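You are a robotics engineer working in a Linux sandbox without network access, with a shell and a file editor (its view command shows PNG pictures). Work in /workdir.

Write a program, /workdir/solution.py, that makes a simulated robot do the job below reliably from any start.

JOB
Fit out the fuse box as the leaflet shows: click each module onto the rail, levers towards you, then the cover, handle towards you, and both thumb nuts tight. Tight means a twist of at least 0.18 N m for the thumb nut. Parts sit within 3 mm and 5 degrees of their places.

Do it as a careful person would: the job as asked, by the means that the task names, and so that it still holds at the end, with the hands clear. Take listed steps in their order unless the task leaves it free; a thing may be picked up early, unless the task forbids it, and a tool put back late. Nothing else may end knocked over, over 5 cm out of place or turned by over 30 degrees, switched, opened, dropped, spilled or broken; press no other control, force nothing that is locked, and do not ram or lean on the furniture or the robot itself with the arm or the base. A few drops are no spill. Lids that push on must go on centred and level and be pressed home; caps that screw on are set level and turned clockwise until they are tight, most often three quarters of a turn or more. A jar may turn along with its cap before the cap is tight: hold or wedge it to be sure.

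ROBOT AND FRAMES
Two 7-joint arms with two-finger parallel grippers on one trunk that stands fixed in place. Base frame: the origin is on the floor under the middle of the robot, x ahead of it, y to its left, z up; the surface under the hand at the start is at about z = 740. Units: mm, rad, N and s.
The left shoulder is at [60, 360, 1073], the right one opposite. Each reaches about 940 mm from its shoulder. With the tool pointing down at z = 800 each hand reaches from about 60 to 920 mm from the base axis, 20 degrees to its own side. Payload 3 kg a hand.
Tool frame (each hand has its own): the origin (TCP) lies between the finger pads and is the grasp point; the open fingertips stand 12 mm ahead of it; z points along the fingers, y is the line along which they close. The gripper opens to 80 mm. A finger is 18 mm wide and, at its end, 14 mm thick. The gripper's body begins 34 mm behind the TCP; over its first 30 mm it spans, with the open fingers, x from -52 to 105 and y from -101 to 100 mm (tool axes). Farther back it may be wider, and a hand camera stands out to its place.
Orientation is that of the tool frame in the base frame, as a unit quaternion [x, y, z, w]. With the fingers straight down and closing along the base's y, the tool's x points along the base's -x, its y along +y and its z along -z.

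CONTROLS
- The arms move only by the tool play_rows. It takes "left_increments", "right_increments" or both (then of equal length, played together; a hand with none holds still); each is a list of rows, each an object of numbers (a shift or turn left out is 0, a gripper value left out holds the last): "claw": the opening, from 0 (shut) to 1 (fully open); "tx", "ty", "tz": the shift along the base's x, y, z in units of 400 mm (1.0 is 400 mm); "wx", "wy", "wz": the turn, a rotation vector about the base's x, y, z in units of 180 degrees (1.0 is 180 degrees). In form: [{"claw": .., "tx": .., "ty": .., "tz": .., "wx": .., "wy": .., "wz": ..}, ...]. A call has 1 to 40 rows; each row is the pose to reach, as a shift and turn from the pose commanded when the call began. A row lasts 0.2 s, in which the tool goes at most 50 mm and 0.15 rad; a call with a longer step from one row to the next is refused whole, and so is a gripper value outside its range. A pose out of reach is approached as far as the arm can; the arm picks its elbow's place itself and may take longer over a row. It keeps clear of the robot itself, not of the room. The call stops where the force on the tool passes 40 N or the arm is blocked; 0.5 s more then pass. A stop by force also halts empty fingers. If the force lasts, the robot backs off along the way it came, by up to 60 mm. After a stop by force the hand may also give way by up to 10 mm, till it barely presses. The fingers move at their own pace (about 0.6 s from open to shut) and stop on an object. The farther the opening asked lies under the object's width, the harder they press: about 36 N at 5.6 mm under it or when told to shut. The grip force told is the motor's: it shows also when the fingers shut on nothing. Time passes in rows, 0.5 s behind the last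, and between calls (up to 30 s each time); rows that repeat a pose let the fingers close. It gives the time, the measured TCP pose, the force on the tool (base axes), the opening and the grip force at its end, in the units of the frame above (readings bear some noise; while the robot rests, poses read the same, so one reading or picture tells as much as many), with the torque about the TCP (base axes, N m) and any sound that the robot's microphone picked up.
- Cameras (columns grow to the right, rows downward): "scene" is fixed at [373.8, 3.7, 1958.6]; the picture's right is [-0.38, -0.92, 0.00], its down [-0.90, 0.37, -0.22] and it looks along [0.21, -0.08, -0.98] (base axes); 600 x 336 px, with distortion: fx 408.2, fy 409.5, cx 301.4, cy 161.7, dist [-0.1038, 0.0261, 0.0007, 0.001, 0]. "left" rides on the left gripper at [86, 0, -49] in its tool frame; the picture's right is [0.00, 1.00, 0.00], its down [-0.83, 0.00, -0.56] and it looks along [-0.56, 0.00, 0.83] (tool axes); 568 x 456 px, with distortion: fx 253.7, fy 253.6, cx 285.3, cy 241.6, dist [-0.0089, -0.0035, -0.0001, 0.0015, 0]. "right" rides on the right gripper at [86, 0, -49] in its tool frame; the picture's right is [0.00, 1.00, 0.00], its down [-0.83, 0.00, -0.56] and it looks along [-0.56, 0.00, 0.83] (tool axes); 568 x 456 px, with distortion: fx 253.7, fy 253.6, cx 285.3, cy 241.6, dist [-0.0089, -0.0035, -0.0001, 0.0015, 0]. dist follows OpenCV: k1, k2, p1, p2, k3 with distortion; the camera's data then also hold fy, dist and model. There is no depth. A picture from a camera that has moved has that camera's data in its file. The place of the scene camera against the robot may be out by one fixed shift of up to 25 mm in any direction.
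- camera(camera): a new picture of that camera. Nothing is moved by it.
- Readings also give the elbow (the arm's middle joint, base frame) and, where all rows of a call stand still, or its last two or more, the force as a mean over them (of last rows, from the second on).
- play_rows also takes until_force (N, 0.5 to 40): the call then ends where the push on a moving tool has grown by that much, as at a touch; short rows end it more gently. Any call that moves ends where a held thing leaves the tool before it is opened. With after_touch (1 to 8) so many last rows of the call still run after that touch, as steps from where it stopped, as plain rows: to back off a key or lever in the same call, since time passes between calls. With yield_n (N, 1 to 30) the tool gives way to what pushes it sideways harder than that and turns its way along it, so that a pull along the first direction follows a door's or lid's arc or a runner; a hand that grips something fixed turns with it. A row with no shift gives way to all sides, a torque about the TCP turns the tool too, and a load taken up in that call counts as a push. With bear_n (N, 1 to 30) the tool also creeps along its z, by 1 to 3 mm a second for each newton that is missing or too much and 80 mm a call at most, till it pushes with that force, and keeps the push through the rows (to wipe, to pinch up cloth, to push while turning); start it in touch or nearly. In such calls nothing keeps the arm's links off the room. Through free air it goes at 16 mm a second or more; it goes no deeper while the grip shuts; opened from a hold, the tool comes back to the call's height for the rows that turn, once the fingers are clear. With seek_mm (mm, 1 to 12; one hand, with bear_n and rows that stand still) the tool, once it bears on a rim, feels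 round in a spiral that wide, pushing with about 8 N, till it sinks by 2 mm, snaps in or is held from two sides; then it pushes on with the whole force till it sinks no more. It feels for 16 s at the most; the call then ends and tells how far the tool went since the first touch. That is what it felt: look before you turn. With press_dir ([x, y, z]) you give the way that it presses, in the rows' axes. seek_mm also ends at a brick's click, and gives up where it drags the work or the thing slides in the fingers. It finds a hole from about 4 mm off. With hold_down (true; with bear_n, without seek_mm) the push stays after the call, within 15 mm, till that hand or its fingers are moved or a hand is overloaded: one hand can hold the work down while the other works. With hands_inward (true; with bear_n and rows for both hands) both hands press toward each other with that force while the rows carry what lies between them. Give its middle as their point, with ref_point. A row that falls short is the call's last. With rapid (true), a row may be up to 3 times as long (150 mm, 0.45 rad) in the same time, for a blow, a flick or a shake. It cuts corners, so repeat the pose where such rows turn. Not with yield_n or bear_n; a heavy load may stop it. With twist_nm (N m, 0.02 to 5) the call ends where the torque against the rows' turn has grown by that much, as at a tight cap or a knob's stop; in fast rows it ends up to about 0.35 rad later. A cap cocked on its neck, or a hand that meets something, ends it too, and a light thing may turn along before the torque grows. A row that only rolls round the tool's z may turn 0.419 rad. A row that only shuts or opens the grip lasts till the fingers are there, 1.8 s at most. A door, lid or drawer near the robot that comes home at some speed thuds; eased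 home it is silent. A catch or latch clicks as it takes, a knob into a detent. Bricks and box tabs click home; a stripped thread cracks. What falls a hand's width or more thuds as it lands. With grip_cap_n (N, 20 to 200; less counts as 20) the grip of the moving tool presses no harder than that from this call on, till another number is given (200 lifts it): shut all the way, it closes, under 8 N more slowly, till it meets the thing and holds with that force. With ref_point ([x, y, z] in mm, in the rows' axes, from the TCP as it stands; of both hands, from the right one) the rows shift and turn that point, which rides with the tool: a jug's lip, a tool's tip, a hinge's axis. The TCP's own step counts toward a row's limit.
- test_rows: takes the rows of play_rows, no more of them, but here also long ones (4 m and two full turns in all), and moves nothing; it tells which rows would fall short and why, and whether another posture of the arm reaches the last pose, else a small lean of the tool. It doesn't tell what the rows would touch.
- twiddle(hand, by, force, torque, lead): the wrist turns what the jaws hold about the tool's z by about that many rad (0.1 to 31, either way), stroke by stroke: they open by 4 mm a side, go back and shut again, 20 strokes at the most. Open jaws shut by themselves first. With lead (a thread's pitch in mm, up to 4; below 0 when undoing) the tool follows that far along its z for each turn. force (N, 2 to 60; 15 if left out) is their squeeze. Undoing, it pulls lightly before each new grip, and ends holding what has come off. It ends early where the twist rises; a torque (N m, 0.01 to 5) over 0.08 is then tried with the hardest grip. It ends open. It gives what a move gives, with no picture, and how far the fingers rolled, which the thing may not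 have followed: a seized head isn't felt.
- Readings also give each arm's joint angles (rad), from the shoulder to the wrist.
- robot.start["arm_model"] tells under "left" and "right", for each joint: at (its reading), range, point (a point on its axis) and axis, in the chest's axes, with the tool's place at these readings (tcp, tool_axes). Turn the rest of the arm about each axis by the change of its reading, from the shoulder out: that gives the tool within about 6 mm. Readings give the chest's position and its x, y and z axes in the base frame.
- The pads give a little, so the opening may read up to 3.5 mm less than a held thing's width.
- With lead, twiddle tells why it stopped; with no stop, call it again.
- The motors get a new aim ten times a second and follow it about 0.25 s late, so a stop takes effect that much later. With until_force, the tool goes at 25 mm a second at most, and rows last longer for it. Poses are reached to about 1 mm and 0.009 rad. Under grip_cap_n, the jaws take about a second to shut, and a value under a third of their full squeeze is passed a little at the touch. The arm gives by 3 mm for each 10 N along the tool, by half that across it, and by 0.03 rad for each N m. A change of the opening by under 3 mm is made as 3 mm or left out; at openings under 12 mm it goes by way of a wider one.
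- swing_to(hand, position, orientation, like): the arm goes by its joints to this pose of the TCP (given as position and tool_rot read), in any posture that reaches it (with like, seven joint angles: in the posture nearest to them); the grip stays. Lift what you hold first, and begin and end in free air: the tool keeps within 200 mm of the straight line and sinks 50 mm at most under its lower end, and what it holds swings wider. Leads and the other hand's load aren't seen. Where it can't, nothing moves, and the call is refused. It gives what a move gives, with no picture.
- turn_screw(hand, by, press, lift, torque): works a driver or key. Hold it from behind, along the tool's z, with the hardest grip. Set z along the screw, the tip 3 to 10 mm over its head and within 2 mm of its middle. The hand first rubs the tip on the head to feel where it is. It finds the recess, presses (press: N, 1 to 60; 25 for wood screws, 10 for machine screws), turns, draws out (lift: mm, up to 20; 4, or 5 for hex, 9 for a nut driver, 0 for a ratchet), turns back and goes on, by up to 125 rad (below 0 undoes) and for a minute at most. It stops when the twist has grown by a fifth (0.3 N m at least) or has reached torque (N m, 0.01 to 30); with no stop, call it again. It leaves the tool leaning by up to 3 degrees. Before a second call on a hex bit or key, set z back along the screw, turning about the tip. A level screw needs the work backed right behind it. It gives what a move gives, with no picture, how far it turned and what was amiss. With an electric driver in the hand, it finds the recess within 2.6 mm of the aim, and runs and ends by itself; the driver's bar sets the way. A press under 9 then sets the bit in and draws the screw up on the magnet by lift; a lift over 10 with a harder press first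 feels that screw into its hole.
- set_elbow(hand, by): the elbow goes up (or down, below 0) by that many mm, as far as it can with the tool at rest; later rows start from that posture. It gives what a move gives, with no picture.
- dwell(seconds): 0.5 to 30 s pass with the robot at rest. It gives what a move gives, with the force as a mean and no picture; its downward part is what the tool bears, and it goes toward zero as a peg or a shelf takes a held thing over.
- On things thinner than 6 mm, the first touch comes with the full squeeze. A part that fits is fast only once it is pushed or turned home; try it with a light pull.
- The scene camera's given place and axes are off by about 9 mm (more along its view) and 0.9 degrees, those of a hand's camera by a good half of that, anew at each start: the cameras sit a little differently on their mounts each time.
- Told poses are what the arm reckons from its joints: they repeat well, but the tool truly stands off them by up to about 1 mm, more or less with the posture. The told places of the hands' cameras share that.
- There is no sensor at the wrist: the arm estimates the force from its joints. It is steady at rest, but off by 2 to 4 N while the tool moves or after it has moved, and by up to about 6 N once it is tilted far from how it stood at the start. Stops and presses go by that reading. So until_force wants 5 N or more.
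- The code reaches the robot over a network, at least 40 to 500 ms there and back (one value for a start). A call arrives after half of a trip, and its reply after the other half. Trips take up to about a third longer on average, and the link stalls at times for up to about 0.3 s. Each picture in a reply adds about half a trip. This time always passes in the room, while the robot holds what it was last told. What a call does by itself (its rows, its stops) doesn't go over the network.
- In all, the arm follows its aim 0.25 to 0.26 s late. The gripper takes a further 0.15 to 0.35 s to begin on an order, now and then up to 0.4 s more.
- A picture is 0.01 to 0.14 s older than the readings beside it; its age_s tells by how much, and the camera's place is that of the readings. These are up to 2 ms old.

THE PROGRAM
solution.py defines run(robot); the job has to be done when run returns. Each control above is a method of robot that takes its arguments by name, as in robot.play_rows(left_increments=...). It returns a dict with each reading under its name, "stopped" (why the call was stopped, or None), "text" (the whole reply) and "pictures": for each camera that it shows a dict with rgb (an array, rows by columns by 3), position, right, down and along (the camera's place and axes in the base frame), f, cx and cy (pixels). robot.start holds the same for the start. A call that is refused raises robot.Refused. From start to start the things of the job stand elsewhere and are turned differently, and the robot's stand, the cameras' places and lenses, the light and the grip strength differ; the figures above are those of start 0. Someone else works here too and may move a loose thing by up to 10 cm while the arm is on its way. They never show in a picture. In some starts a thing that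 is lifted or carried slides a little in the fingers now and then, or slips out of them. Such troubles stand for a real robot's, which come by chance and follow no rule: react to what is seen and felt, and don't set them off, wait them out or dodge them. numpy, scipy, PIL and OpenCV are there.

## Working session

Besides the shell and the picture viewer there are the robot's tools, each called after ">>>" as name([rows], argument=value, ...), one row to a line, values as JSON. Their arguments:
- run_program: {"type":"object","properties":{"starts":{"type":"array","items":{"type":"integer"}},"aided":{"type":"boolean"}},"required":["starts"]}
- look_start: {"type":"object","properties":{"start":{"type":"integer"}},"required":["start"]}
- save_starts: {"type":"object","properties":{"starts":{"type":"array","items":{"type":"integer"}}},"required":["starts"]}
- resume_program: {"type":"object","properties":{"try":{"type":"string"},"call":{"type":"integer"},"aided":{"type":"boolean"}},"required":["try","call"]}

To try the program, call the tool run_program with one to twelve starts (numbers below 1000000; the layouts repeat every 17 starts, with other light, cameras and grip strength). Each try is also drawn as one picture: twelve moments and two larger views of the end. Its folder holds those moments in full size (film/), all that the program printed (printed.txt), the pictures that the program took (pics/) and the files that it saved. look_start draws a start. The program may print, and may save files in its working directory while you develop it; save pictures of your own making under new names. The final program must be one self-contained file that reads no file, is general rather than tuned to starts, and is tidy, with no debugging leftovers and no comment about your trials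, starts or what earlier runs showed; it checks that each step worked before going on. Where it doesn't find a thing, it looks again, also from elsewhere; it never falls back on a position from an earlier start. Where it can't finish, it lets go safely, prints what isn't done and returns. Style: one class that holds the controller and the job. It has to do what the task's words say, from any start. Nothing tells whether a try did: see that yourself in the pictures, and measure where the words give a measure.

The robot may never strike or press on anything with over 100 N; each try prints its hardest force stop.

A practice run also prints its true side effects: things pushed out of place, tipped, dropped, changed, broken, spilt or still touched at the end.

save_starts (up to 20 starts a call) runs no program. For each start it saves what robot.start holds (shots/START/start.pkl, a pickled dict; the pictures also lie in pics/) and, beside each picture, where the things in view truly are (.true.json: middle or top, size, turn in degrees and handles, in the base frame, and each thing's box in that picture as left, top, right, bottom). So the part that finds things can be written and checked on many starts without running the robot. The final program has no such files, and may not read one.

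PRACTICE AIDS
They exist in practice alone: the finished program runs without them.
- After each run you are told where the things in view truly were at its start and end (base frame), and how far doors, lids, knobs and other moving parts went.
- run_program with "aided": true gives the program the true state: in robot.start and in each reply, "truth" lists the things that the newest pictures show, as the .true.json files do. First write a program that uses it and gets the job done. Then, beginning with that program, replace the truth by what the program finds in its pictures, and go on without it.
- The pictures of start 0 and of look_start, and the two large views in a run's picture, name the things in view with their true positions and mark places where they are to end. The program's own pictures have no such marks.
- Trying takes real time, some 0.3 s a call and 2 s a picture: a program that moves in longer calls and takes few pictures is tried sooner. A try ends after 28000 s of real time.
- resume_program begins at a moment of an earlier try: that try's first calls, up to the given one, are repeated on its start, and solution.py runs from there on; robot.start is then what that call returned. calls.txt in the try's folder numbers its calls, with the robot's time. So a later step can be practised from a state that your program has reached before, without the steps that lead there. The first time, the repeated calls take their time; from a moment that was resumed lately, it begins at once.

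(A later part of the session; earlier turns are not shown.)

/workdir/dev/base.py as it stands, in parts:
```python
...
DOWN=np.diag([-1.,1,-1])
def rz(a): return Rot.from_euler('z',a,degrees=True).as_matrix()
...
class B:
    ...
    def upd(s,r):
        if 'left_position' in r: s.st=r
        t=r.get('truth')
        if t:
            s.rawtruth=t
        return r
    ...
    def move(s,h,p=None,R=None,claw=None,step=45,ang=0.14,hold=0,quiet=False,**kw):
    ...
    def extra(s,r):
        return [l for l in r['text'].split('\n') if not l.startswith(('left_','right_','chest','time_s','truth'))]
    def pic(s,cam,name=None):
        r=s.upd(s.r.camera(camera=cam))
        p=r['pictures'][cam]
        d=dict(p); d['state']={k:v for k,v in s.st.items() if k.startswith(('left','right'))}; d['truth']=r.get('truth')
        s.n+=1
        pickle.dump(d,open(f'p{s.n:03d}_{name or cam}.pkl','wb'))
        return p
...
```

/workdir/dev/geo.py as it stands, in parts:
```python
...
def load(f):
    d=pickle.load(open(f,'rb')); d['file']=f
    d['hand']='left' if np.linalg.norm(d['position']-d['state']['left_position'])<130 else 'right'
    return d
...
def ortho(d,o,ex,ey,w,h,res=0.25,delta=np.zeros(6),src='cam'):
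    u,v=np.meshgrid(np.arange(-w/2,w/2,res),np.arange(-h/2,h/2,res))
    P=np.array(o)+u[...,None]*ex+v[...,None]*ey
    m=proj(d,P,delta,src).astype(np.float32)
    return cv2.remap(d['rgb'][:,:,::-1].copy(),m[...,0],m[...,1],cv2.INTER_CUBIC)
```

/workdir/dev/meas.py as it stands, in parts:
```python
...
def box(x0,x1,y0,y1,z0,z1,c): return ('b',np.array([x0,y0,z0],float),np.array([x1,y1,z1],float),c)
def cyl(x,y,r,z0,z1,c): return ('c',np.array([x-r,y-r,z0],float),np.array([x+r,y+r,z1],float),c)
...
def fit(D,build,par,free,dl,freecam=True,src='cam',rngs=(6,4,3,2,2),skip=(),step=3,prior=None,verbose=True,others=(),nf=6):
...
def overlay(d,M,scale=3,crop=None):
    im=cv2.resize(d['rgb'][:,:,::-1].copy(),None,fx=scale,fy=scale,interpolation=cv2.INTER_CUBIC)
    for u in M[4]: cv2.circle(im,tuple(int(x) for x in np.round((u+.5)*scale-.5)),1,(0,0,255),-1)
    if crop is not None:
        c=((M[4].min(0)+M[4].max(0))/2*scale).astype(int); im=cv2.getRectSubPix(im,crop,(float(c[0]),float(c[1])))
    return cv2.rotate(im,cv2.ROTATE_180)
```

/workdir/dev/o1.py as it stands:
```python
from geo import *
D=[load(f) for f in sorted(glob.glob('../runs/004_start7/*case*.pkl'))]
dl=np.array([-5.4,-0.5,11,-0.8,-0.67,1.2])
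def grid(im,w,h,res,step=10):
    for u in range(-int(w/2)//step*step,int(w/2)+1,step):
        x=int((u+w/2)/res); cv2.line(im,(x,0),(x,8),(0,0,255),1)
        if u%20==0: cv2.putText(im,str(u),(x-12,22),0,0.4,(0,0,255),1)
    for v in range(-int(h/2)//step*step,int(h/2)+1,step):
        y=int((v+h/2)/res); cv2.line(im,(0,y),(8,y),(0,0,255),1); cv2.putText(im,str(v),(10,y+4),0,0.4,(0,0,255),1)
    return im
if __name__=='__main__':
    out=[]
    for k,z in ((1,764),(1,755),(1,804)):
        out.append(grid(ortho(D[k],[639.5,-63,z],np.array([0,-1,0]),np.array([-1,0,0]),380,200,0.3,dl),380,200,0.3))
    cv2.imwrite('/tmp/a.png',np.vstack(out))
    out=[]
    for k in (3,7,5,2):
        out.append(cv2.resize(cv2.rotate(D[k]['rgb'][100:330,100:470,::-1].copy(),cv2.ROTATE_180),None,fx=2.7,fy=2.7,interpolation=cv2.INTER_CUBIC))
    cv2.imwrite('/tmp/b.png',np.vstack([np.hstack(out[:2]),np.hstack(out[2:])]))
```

View /tmp/a.png

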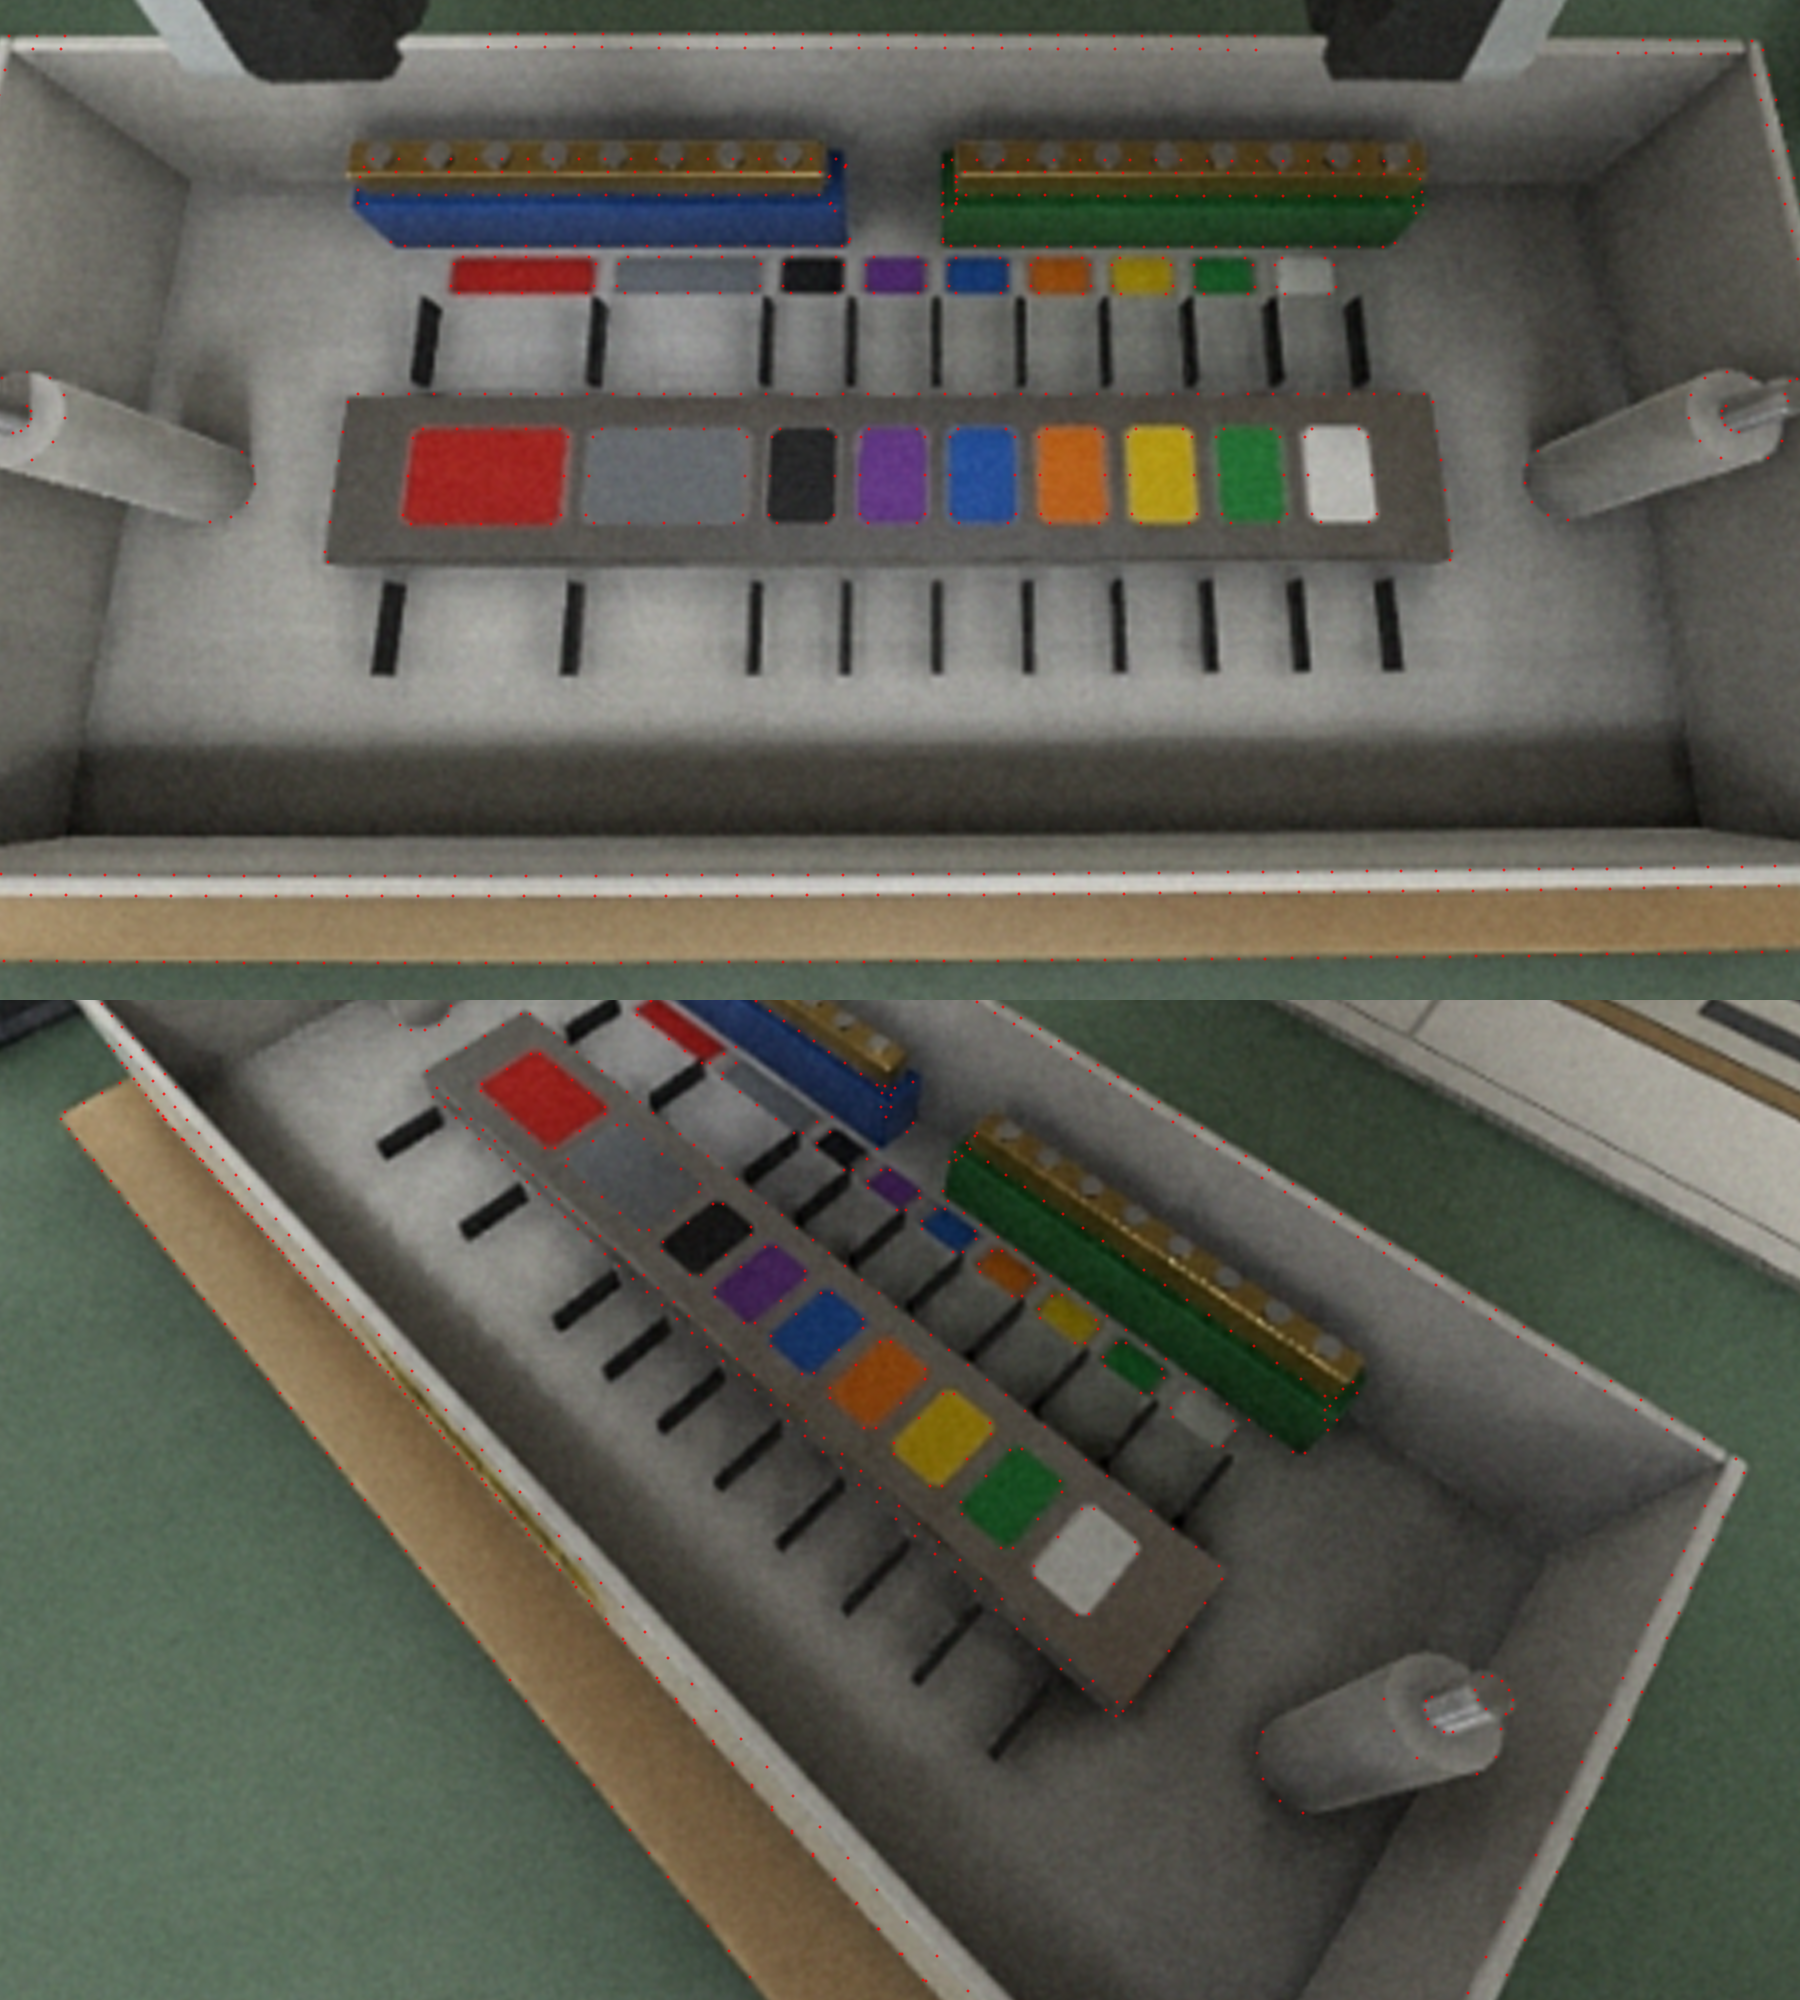

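```bash
cd /workdir/dev; cat > m_mod.py <<'E'
from meas import *
# module frame: x along length (lever at -x), y thickness, z up from the feet
def build(p):
    w=p['w']/2; L=p['L']/2
    o=[box(-L,L,-w,w,p['ft'],p['sh'],'w'),box(-L,-p['nt'],-w,w,0,p['ft'],'w'),box(p['nt'],L,-w,w,0,p['ft'],'w'),box(-p['N'],p['N'],-p['nw']/2,p['nw']/2,p['sh'],p['top'],'n')]
    if 'l0' in p:
        o+=[box(p['l0'],p['l1'],-p['lw']/2,p['lw']/2,p['top'],p['lt'],'n'),box(p['a0'],p['a1'],-p['aw']/2,p['aw']/2,p['top'],p['top']+.05,'lab')]
    return o
if __name__=='__main__':
    pc,dl=pickle.load(open('/tmp/case_tool.pkl','rb'))
    out=[]
    for name,c,udir,w,lev in (('blank',(413,110),5,17.5,0),('grey',(670,454),177,35,1),('red',(838,310),67,35,1)):
        D=[load(f) for f in sorted(glob.glob(f'../runs/004_start7/*{name}*.pkl'))]
        best=None
        for roll in ((90,-90) if lev else (90,)):
            yaw=udir+roll
            R=Rot.from_euler('ZYX',[yaw,0,roll],degrees=True).as_matrix()
            t=np.r_[c,740+w/2]-R@[0,0,37.5 if lev else 34]
            par=dict(x=t[0],y=t[1],z=t[2],yaw=yaw,roll=roll,pitch=0,w=w,L=80,ft=7,sh=48,nt=18,N=22.5,nw=w,top=68)
            if lev: par.update(l0=-13,l1=-6,lw=w-8,lt=75,a0=4,a1=20,aw=w-4)
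            p,e,M=fit(D,build,par,['x','y','z','yaw'],dl,freecam=False,src='tool',step=2,verbose=False)
            p,e,M=fit(D,build,p,[k for k in par if k not in('roll','pitch')],dl,freecam=False,src='tool',step=2,rngs=(5,5,4,3,2,2))
            n=sum(m[3].sum() for m in M)/sum(len(m[4]) for m in M); print(name,roll,n)
            if best is None or n>best[0]: best=n,M
        out.append(np.hstack([overlay(D[k],best[1][k],3.5,(620,560)) for k in (0,1,5)]))
    cv2.imwrite('/tmp/a.png',np.vstack(out))
E
time python3 m_mod.py
```

```text
{'x': 380.47, 'y': 107.04, 'z': 748.67, 'yaw': 94.7, 'w': 16.12, 'L': 80.6, 'ft': 5.23, 'sh': 45.55, 'nt': 18.17, 'N': 22.76, 'nw': 17.33, 'top': 66.75}
{'right': array([-4.98, -0.45,  9.9 , -0.75, -0.85,  0.57]), 'left': array([-6.19, -3.48, -5.36,  0.35,  0.34,  0.07])}
mad [0.26 0.26 0.38 0.36 0.27 0.58 0.28] cost 0.03983198844980165
blank 90 0.82645196
{'x': 706.79, 'y': 453.39, 'z': 757.5, 'yaw': 267.0, 'w': 34.8, 'L': 80.61, 'ft': 4.17, 'sh': 44.33, 'nt': 18.24, 'N': 22.61, 'nw': 34.63, 'top': 66.9, 'l0': -18.31, 'l1': -7.42, 'lw': 18.66, 'lt': 68.46, 'a0': 6.46, 'a1': 15.27, 'aw': 1.51}
{'right': array([-4.98, -0.45,  9.9 , -0.75, -0.85,  0.57]), 'left': array([-6.19, -3.48, -5.36,  0.35,  0.34,  0.07])}
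mad [0.32 0.38 0.37 0.82 0.21 0.54 0.3 ] cost 0.0498312984692212
grey 90 0.77019495
{'x': 706.73, 'y': 453.38, 'z': 757.52, 'yaw': 86.98, 'w': 34.79, 'L': 80.6, 'ft': 4.12, 'sh': 44.26, 'nt': 18.29, 'N': 22.62, 'nw': 34.55, 'top': 66.94, 'l0': -15.17, 'l1': -7.08, 'lw': 30.55, 'lt': 73.32, 'a0': 2.75, 'a1': 18.17, 'aw': 23.9}
{'right': array([-4.98, -0.45,  9.9 , -0.75, -0.85,  0.57]), 'left': array([-6.19, -3.48, -5.36,  0.35,  0.34,  0.07])}
mad [0.34 0.34 0.35 0.78 0.19 0.4  0.32] cost 0.04622739676781929
grey -90 0.77217406
{'x': 823.29, 'y': 275.67, 'z': 757.14, 'yaw': 156.79, 'w': 34.83, 'L': 80.56, 'ft': 6.17, 'sh': 46.45, 'nt': 18.85, 'N': 22.78, 'nw': 35.1, 'top': 68.25, 'l0': -13.98, 'l1': -3.54, 'lw': 20.25, 'lt': 72.63, 'a0': 2.76, 'a1': 19.91, 'aw': 4.92}
{'right': array([-4.98, -0.45,  9.9 , -0.75, -0.85,  0.57]), 'left': array([-6.19, -3.48, -5.36,  0.35,  0.34,  0.07])}
mad [0.36 0.47 0.36 0.47 0.35 0.19 0.66] cost 0.047176620134718926
red 90 0.8103576
{'x': 823.3, 'y': 275.67, 'z': 757.12, 'yaw': -23.2, 'w': 34.84, 'L': 80.56, 'ft': 6.17, 'sh': 46.46, 'nt': 18.85, 'N': 22.74, 'nw': 35.31, 'top': 68.02, 'l0': -14.74, 'l1': -7.46, 'lw': 30.89, 'lt': 75.66, 'a0': 3.64, 'a1': 19.51, 'aw': 29.69}
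{'right': array([-4.98, -0.45,  9.9 , -0.75, -0.85,  0.57]), 'left': array([-6.19, -3.48, -5.36,  0.35,  0.34,  0.07])}
mad [0.38 0.42 0.37 0.43 0.35 0.17 0.63] cost 0.04757776575334788
red -90 0.83357155
real	0m13.943s
user	0m22.137s
sys	0m0.139s
```

View /tmp/a.png

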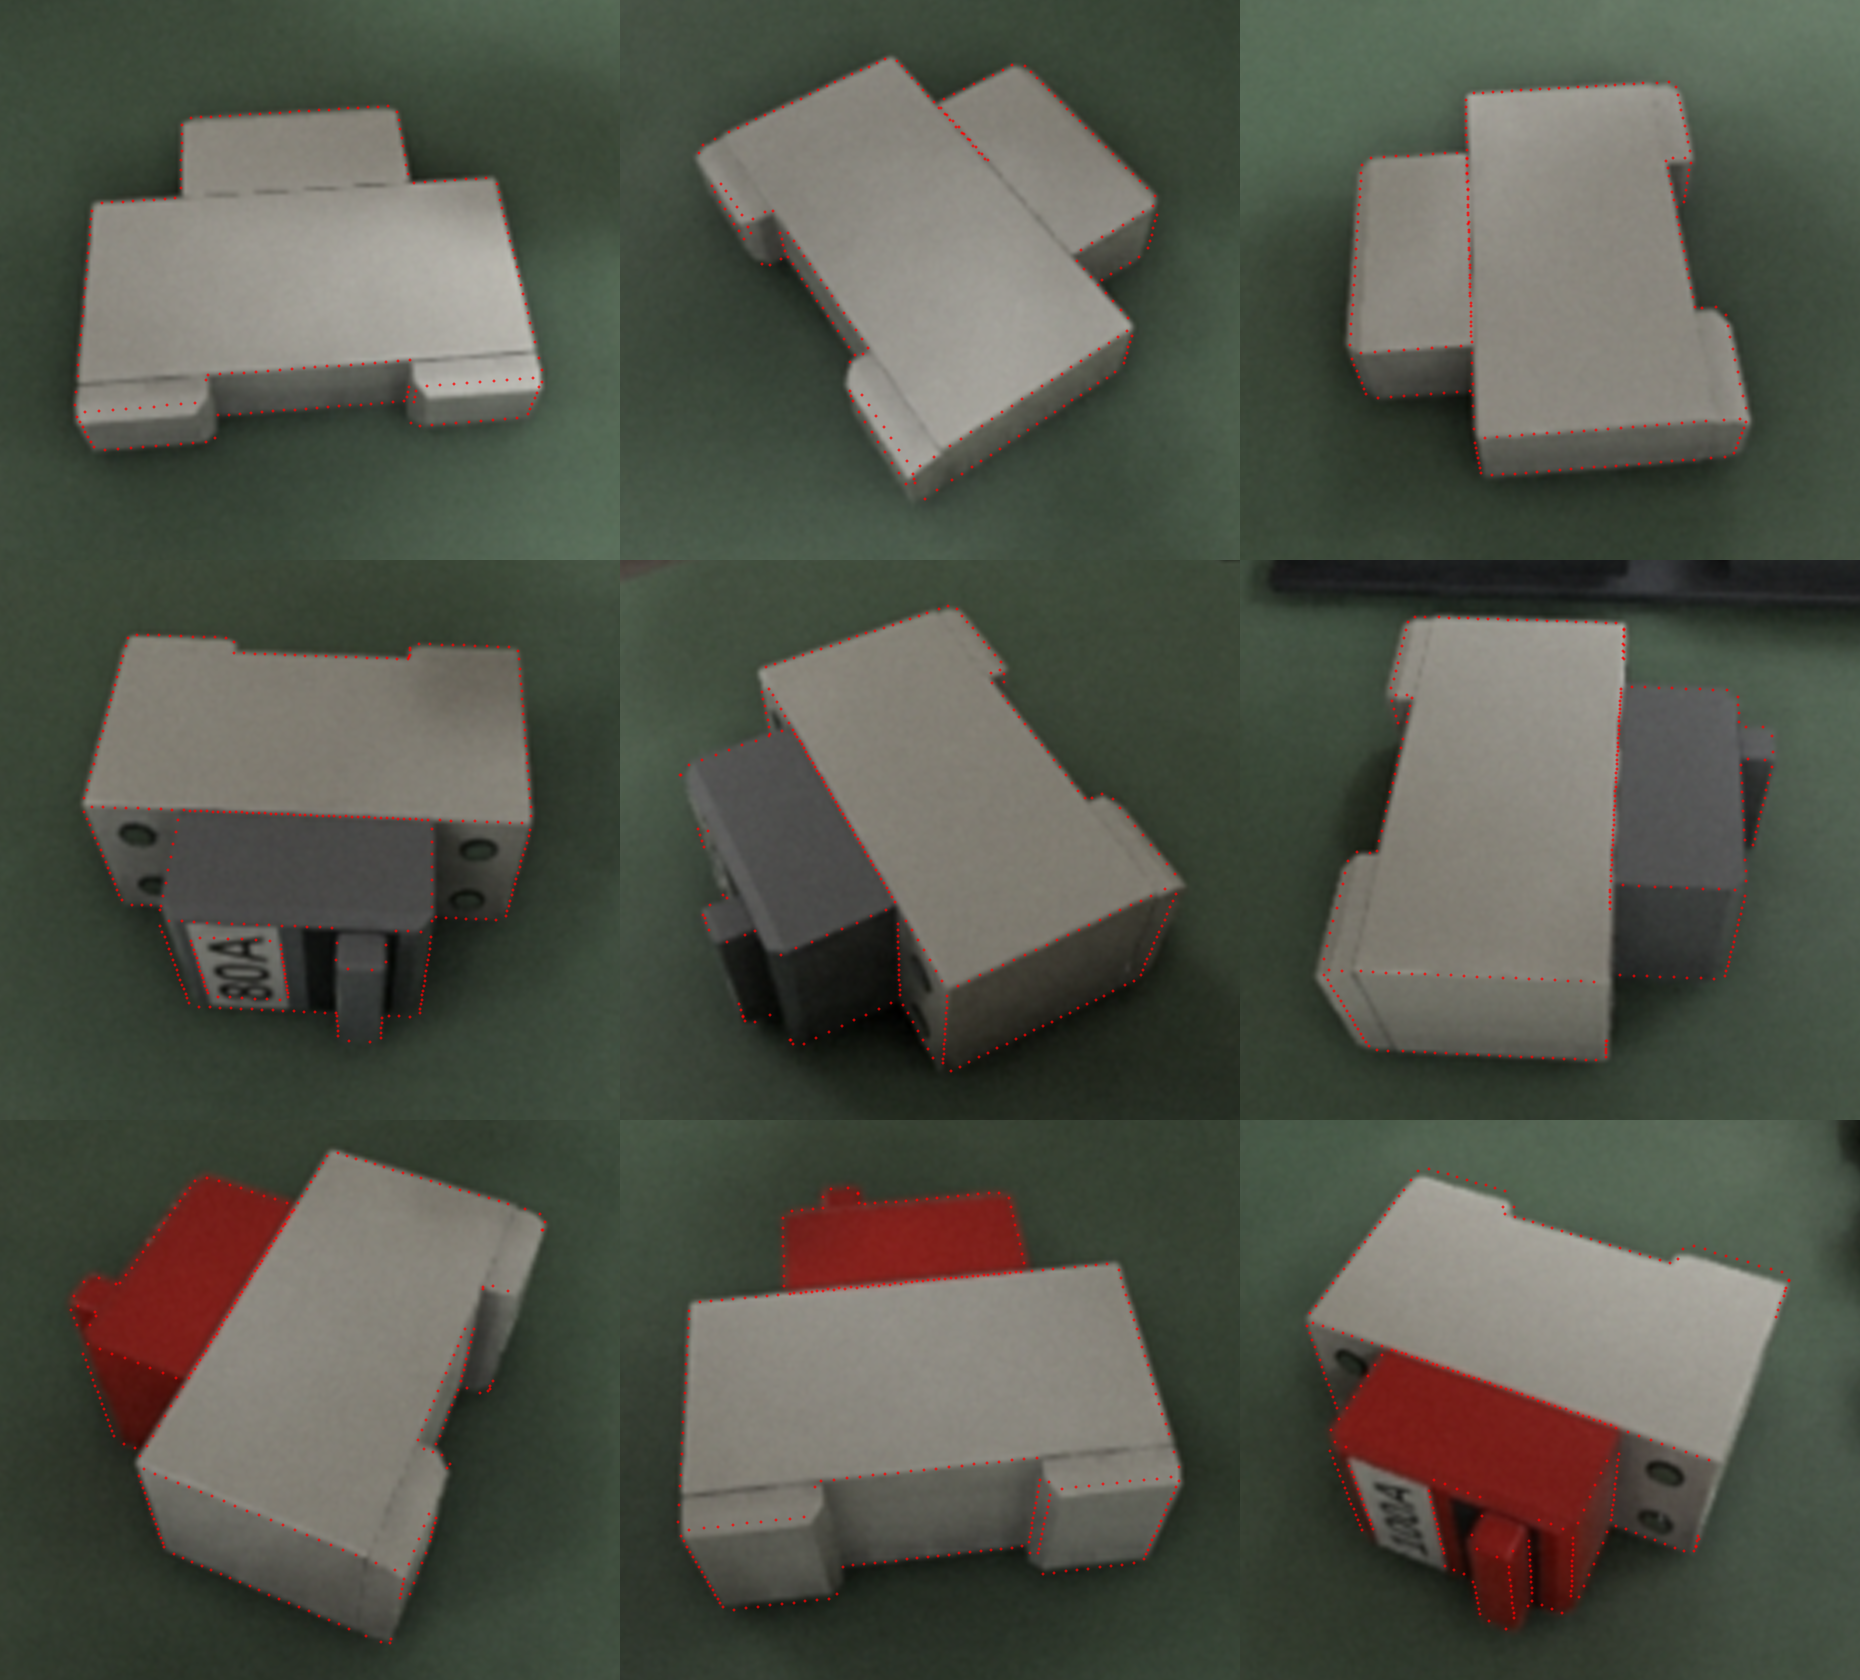

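```bash
cd /workdir/dev; cat > o2.py <<'E'
from o1 import *
pc,DL=pickle.load(open('/tmp/case_tool.pkl','rb'))
def ax(yaw): a=np.radians(yaw); return np.array([np.cos(a),np.sin(a),0]),np.array([np.sin(a),-np.cos(a),0])
D=[load(f) for f in sorted(glob.glob('../runs/004_start7/*cover*.pkl'))]
a=grid(ortho(D[0],[748,-475,750],*ax(70),360,180,0.36,DL['right'],'tool'),360,180,0.36)
b=cv2.resize(cv2.rotate(D[3]['rgb'][70:310,40:520,::-1].copy(),cv2.ROTATE_180),(1000,500),interpolation=cv2.INTER_CUBIC)
b2=cv2.resize(cv2.rotate(D[2]['rgb'][0:340,0:568,::-1].copy(),cv2.ROTATE_180),(1000,500),interpolation=cv2.INTER_CUBIC)
D=[load(f) for f in sorted(glob.glob('../runs/004_start7/*holder*.pkl'))]
c=grid(ortho(D[3],[640,269,764],*ax(-93),250,250,0.25,DL['left'],'tool'),250,250,0.25)
c=(255*(c/255.)**0.6).astype(np.uint8)
D=[load(f) for f in sorted(glob.glob('../runs/004_start7/*nut*.pkl'))]
n=np.hstack([cv2.resize((255*(cv2.rotate(d['rgb'][241-50:241+50,285-33:285+33,::-1].copy(),cv2.ROTATE_180)/255.)**.6).astype(np.uint8),(333,500),interpolation=cv2.INTER_CUBIC) for d in D]); n=cv2.resize(n,(1000,500))
cv2.imwrite('/tmp/a.png',np.vstack([np.hstack([np.vstack([a,b]),c]),np.hstack([b2,n])]))
E
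python3 o2.py
```

```text
(no output)
```

View /tmp/a.png

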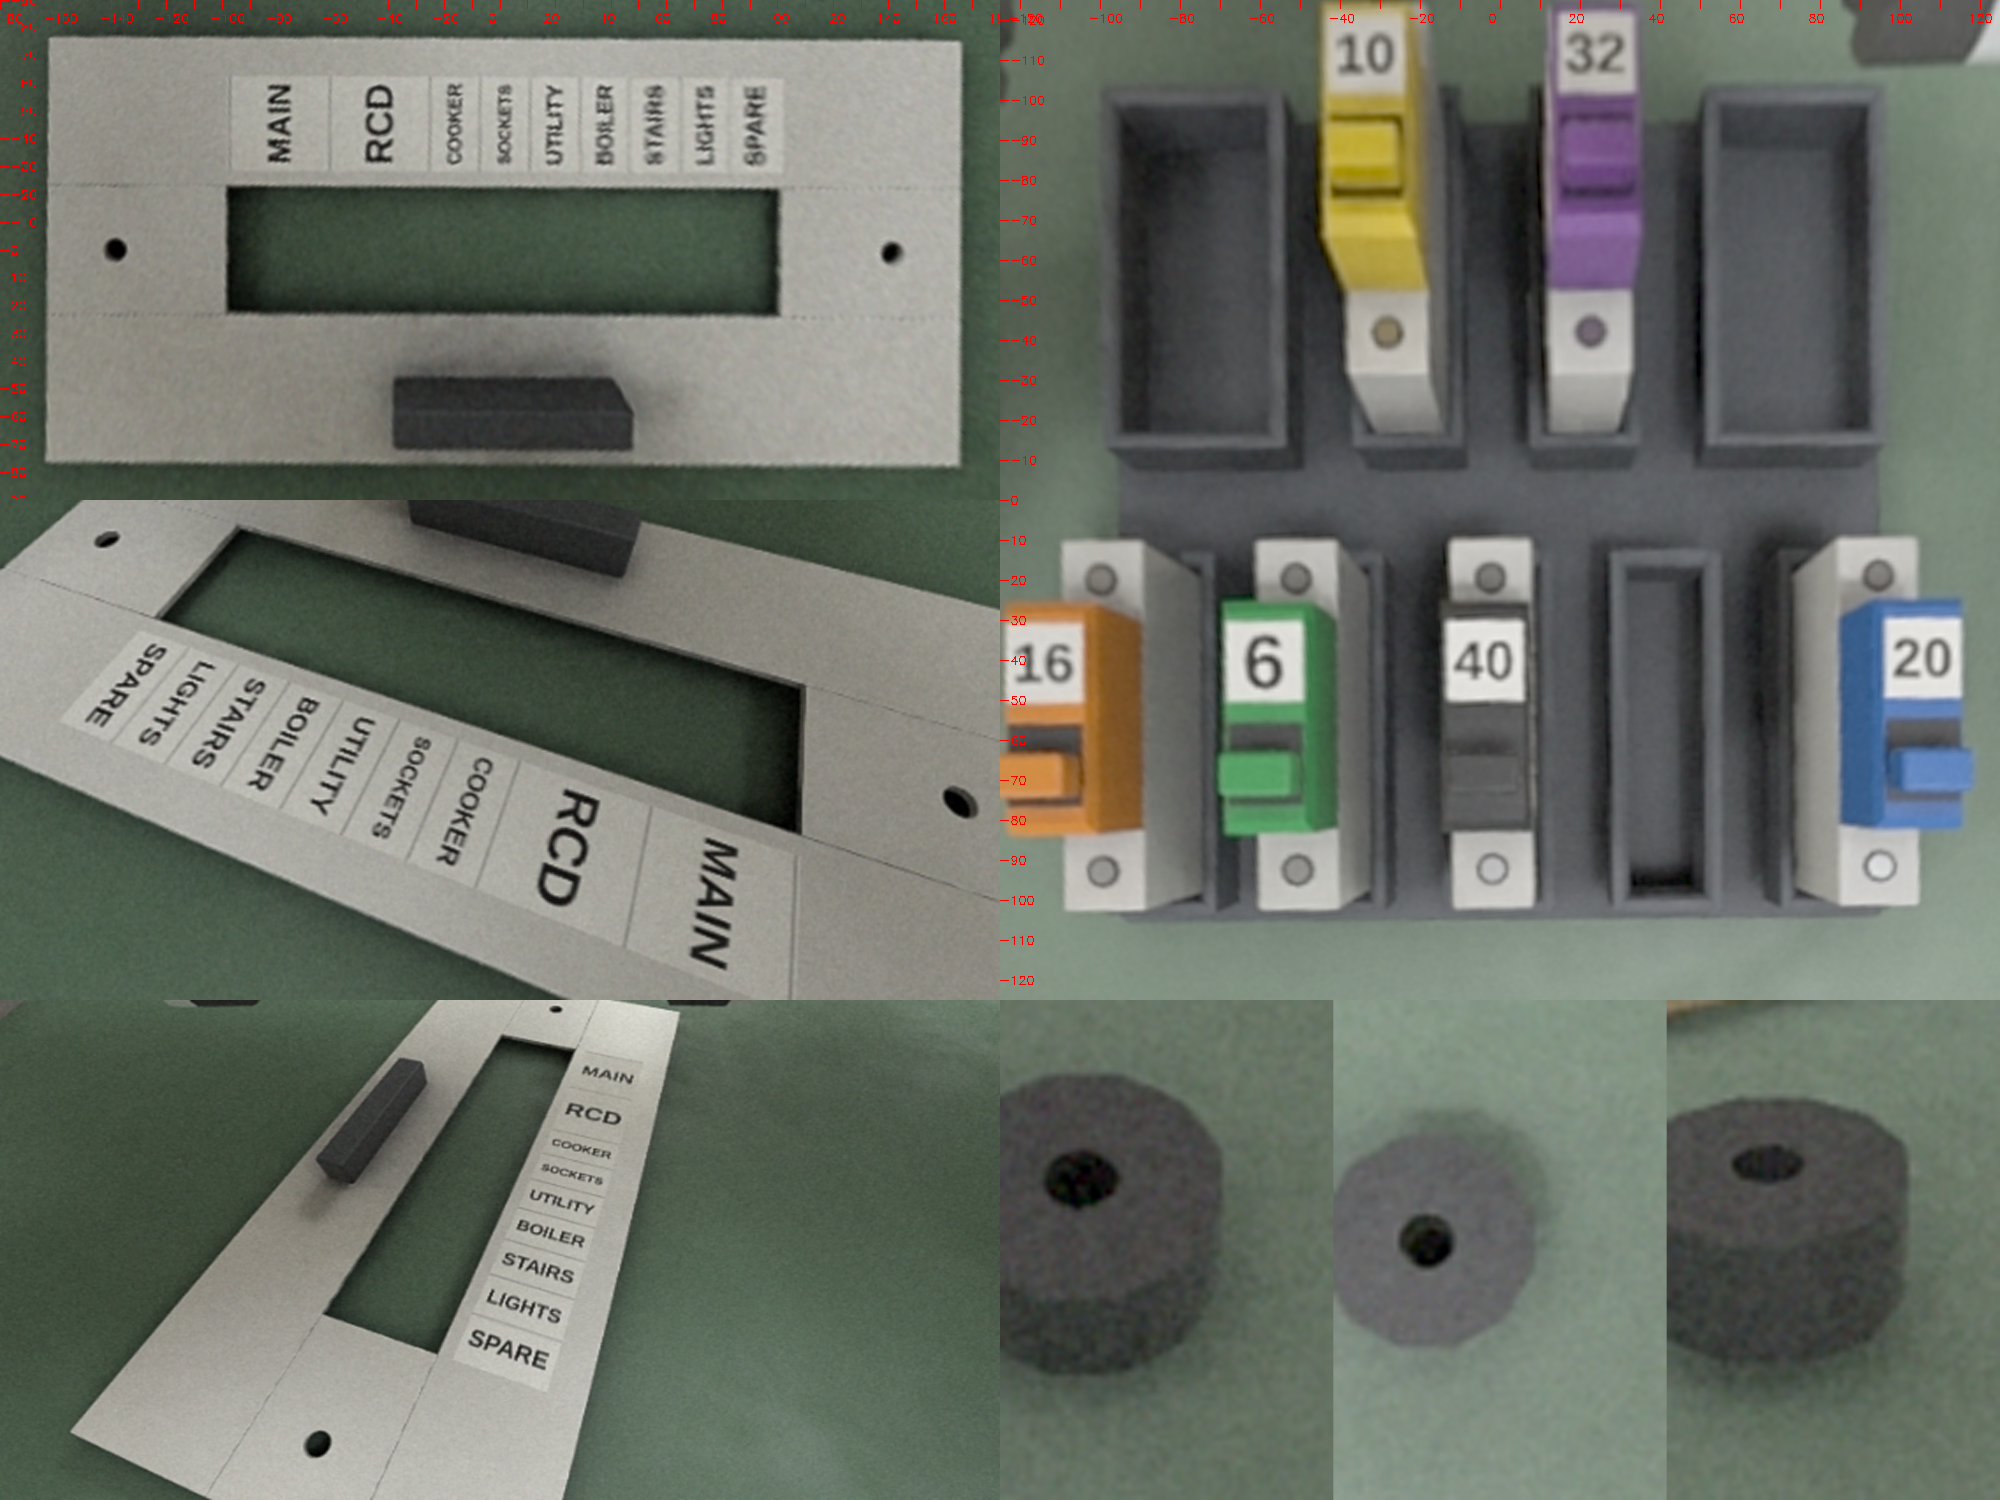

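```bash
cd /workdir/dev; cat > m_cov.py <<'E'
from meas import *
def build(p):
    X,Y,a,b,z1,z0=p['X'],p['Y'],p['a'],p['b'],p['z1'],p['z1']-p['t']
    o=[box(-X,-a,-Y,Y,z0,z1,'w'),box(a,X,-Y,Y,z0,z1,'w'),box(-a,a,-Y,-b,z0,z1,'w'),box(-a,a,b,Y,z0,z1,'w')]
    o+=[box(-X,-X+3,-Y,Y,0,z0,'w'),box(X-3,X,-Y,Y,0,z0,'w'),box(-X,X,-Y,-Y+3,0,z0,'w'),box(-X,X,Y-3,Y,0,z0,'w')]
    o+=[box(p['h0'],p['h1'],-p['hl'],p['hl'],z1,p['hz'],'k')]
    for s in (1,-1): o+=[cyl(0,s*p['py'],p['pr'],z1,z1+.05,'k')]
    return o
def holder(p):
    o=[box(-108,108,-103,103,0,p['b'],'k')]
    for x,y,w in [(-58,-84,17),(-58,-42,17),(-58,0,17),(-58,42,17),(-58,84,17),(58,-75,35),(58,-22,17),(58,22,17),(58,75,35)]:
        a=p['a'];t=p['t'];h=w/2+p['g']
        o+=[box(x-a-t,x+a+t,y-h-t,y-h,p['b'],p['H'],'k'),box(x-a-t,x+a+t,y+h,y+h+t,p['b'],p['H'],'k'),box(x-a-t,x-a,y-h,y+h,p['b'],p['H'],'k'),box(x+a,x+a+t,y-h,y+h,p['b'],p['H'],'k')]
    return o
if __name__=='__main__':
    pc,dl=pickle.load(open('/tmp/case_tool.pkl','rb'))
    D=[load(f) for f in sorted(glob.glob(f'../runs/004_start7/*cover*.pkl'))]
    par=dict(x=748,y=-475,z=740,yaw=160,X=76.5,Y=164.5,a=23,b=99.5,z1=10,t=3,h0=-58,h1=-46,hl=40,hz=30,py=140,pr=4)
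    p,e,M=fit(D,build,par,list(par),dl,freecam=False,src='tool',step=3,rngs=(6,5,4,3,2,2))
    a=np.vstack([overlay(D[k],M[k],3,(1600,800)) for k in (0,1)])
    cv2.imwrite('/tmp/a.png',a)
    D=[load(f) for f in sorted(glob.glob(f'../runs/004_start7/*nut*.pkl'))]
    par=dict(x=543,y=-306,z=740,yaw=0,r=13,h=17,q=3.2)
    p,e,M=fit(D,lambda p:[cyl(0,0,p['r'],0,p['h'],'k'),cyl(0,0,p['q'],p['h'],p['h']+.05,'kk')],par,['x','y','z','r','h','q'],dl,freecam=False,src='tool',step=1.5,rngs=(6,5,4,3,2,2))
    import m_mod
    D=[load(f) for f in sorted(glob.glob(f'../runs/004_start7/*holder*.pkl'))]
    for c in [(582,271),(697,244),(579,188),(586,355),(699,288),(584,313)]:
        par=dict(x=c[0],y=c[1],z=746,yaw=-3,w=17,L=80,ft=6,sh=46,nt=18,N=22.5,nw=17,top=68,l0=-14.5,l1=-7.5,lw=13,lt=75.5,a0=3.5,a1=19.5,aw=13)
        p,e,M=fit(D,m_mod.build,par,['x','y','z','yaw','w','L','N','nw','top','l0','l1','lw','lt','a0','a1','aw'],dl,freecam=False,src='tool',step=2,rngs=(3,3,2,2),verbose=False)
        print({k:round(float(v),1) for k,v in p.items()})
E
time python3 m_cov.py
```

```text
{'x': 749.24, 'y': -474.06, 'z': 749.81, 'yaw': 159.68, 'X': 76.76, 'Y': 164.63, 'a': 23.28, 'b': 99.98, 'z1': -0.89, 't': -0.88, 'h0': -57.95, 'h1': -44.79, 'hl': 39.69, 'hz': 19.14, 'py': 139.87, 'pr': 3.94}
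{'right': array([-4.98, -0.45,  9.9 , -0.75, -0.85,  0.57]), 'left': array([-6.19, -3.48, -5.36,  0.35,  0.34,  0.07])}
mad [0.45 0.62 0.28 0.16] cost 0.039470071953094085
{'x': 544.08, 'y': -304.71, 'z': 743.64, 'r': 12.82, 'h': 13.04, 'q': 3.21}
{'right': array([-4.98, -0.45,  9.9 , -0.75, -0.85,  0.57]), 'left': array([-6.19, -3.48, -5.36,  0.35,  0.34,  0.07])}
mad [0.25 0.25 0.2 ] cost 0.021403755593187655
{'x': 582.5, 'y': 272.6, 'z': 746.1, 'yaw': -2.5, 'w': 17.3, 'L': 80.5, 'ft': 6.0, 'sh': 46.0, 'nt': 18.0, 'N': 22.5, 'nw': 17.1, 'top': 68.2, 'l0': -15.0, 'l1': -7.6, 'lw': 13.1, 'lt': 75.1, 'a0': 2.9, 'a1': 18.5, 'aw': 15.1}
{'x': 698.1, 'y': 245.4, 'z': 746.3, 'yaw': -2.4, 'w': 17.8, 'L': 79.5, 'ft': 6.0, 'sh': 46.0, 'nt': 18.0, 'N': 22.6, 'nw': 18.0, 'top': 65.8, 'l0': -12.9, 'l1': -5.9, 'lw': 16.0, 'lt': 71.7, 'a0': 4.8, 'a1': 19.9, 'aw': 13.1}
{'x': 578.8, 'y': 188.2, 'z': 746.0, 'yaw': -2.7, 'w': 17.3, 'L': 80.2, 'ft': 6.0, 'sh': 46.0, 'nt': 18.0, 'N': 22.6, 'nw': 17.2, 'top': 66.1, 'l0': -15.2, 'l1': -7.7, 'lw': 13.1, 'lt': 74.7, 'a0': 3.5, 'a1': 19.1, 'aw': 14.6}
{'x': 586.3, 'y': 356.8, 'z': 746.5, 'yaw': -2.5, 'w': 17.3, 'L': 80.2, 'ft': 6.0, 'sh': 46.0, 'nt': 18.0, 'N': 22.5, 'nw': 16.9, 'top': 67.4, 'l0': -14.7, 'l1': -7.4, 'lw': 13.2, 'lt': 74.9, 'a0': 3.2, 'a1': 18.7, 'aw': 14.4}
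{'x': 699.9, 'y': 289.4, 'z': 746.4, 'yaw': -2.5, 'w': 17.4, 'L': 80.3, 'ft': 6.0, 'sh': 46.0, 'nt': 18.0, 'N': 22.5, 'nw': 17.7, 'top': 66.1, 'l0': -13.0, 'l1': -6.0, 'lw': 14.8, 'lt': 72.3, 'a0': 5.0, 'a1': 19.6, 'aw': 15.5}
{'x': 584.5, 'y': 314.8, 'z': 746.2, 'yaw': -2.5, 'w': 17.3, 'L': 80.4, 'ft': 6.0, 'sh': 46.0, 'nt': 18.0, 'N': 22.7, 'nw': 15.6, 'top': 68.5, 'l0': -15.2, 'l1': -7.5, 'lw': 13.0, 'lt': 75.0, 'a0': 2.9, 'a1': 18.3, 'aw': 15.2}
real	0m7.642s
user	0m12.685s
sys	0m0.120s
```

```bash
cd /workdir; cat >> dev/base.py <<'E'
B.extra=lambda s,r:[l[:260] for l in r['text'].split('\n') if not l.startswith(('left_','right_','chest','time_s','truth','left joints','right joints'))]
def _tr(s,name,cam='scene'):
    r=s.upd(s.r.camera(camera=cam))
    out=[t for t in r['truth'] if name in t['name']]
    print('   TRUTH',[(t['name'],t['centre'],t['yaw'],t['tilt'],t['foot_top_z']) for t in out]); return out
B.tr=_tr
def _still(s,h,n=5,claw=None,**kw):
    row={'tx':0.0}
    if claw is not None: row['claw']=claw/80
    r=s.upd(s.r.play_rows(**{h+'_increments':[row]*n},**kw))
    print(h,'still',kw,r[h+'_position'],r[h+'_tool_rot'],'F',r[h+'_force'],'M',r[h+'_moment'],'w',r[h+'_grip_width'],r[h+'_finger_force'],'stop',r['stopped'],'t',r['time_s'],s.extra(r)); return r
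B.still=_still
E
cat > dev/e3.py <<'E'
def run(robot):
    b=B(robot)
    T={t['name']:t for t in robot.start['truth']}
    c=np.array(T['fuse box case']['centre'])
    b.move('left',[500,450,1050],DOWN)
    h='right'; R=rz(90)@DOWN
    for name,y,err in (('blue breaker',-18,[0,0]),('black breaker',18,[1.5,0]),('green breaker',-72,[0,1.5])):
        m=np.array(T[name]['centre'])
        b.move(h,[m[0],m[1],900],R,claw=58)
        b.move(h,[m[0],m[1],830],R); b.pic(h,'pre')
        b.move(h,[m[0],m[1],806],R,step=10)
        b.still(h,6,claw=0); b.pic(h,'held')
        b.move(h,[m[0],m[1],900],R,step=25); b.pic(h,'held')
        x,y=c[0]+err[0],c[1]+y+err[1]
        b.move(h,[x,y,900],R); 
        b.move(h,[x,y,835],R,step=20); b.pic(h,'over')
        b.move(h,[x,y,810],R,step=3,until_force=6); b.tr(name,h)
        for f in (10,15,20,30):
            r=b.still(h,8,bear_n=f)
            if 'click' in r['text']: break
        b.pic(h,'in'); b.tr(name,h)
        b.still(h,4,claw=54)
        b.move(h,[x,y,900],R,step=25); b.tr(name,h)
E
cat dev/base.py dev/e3.py > solution.py
```

```text
(no output)
```

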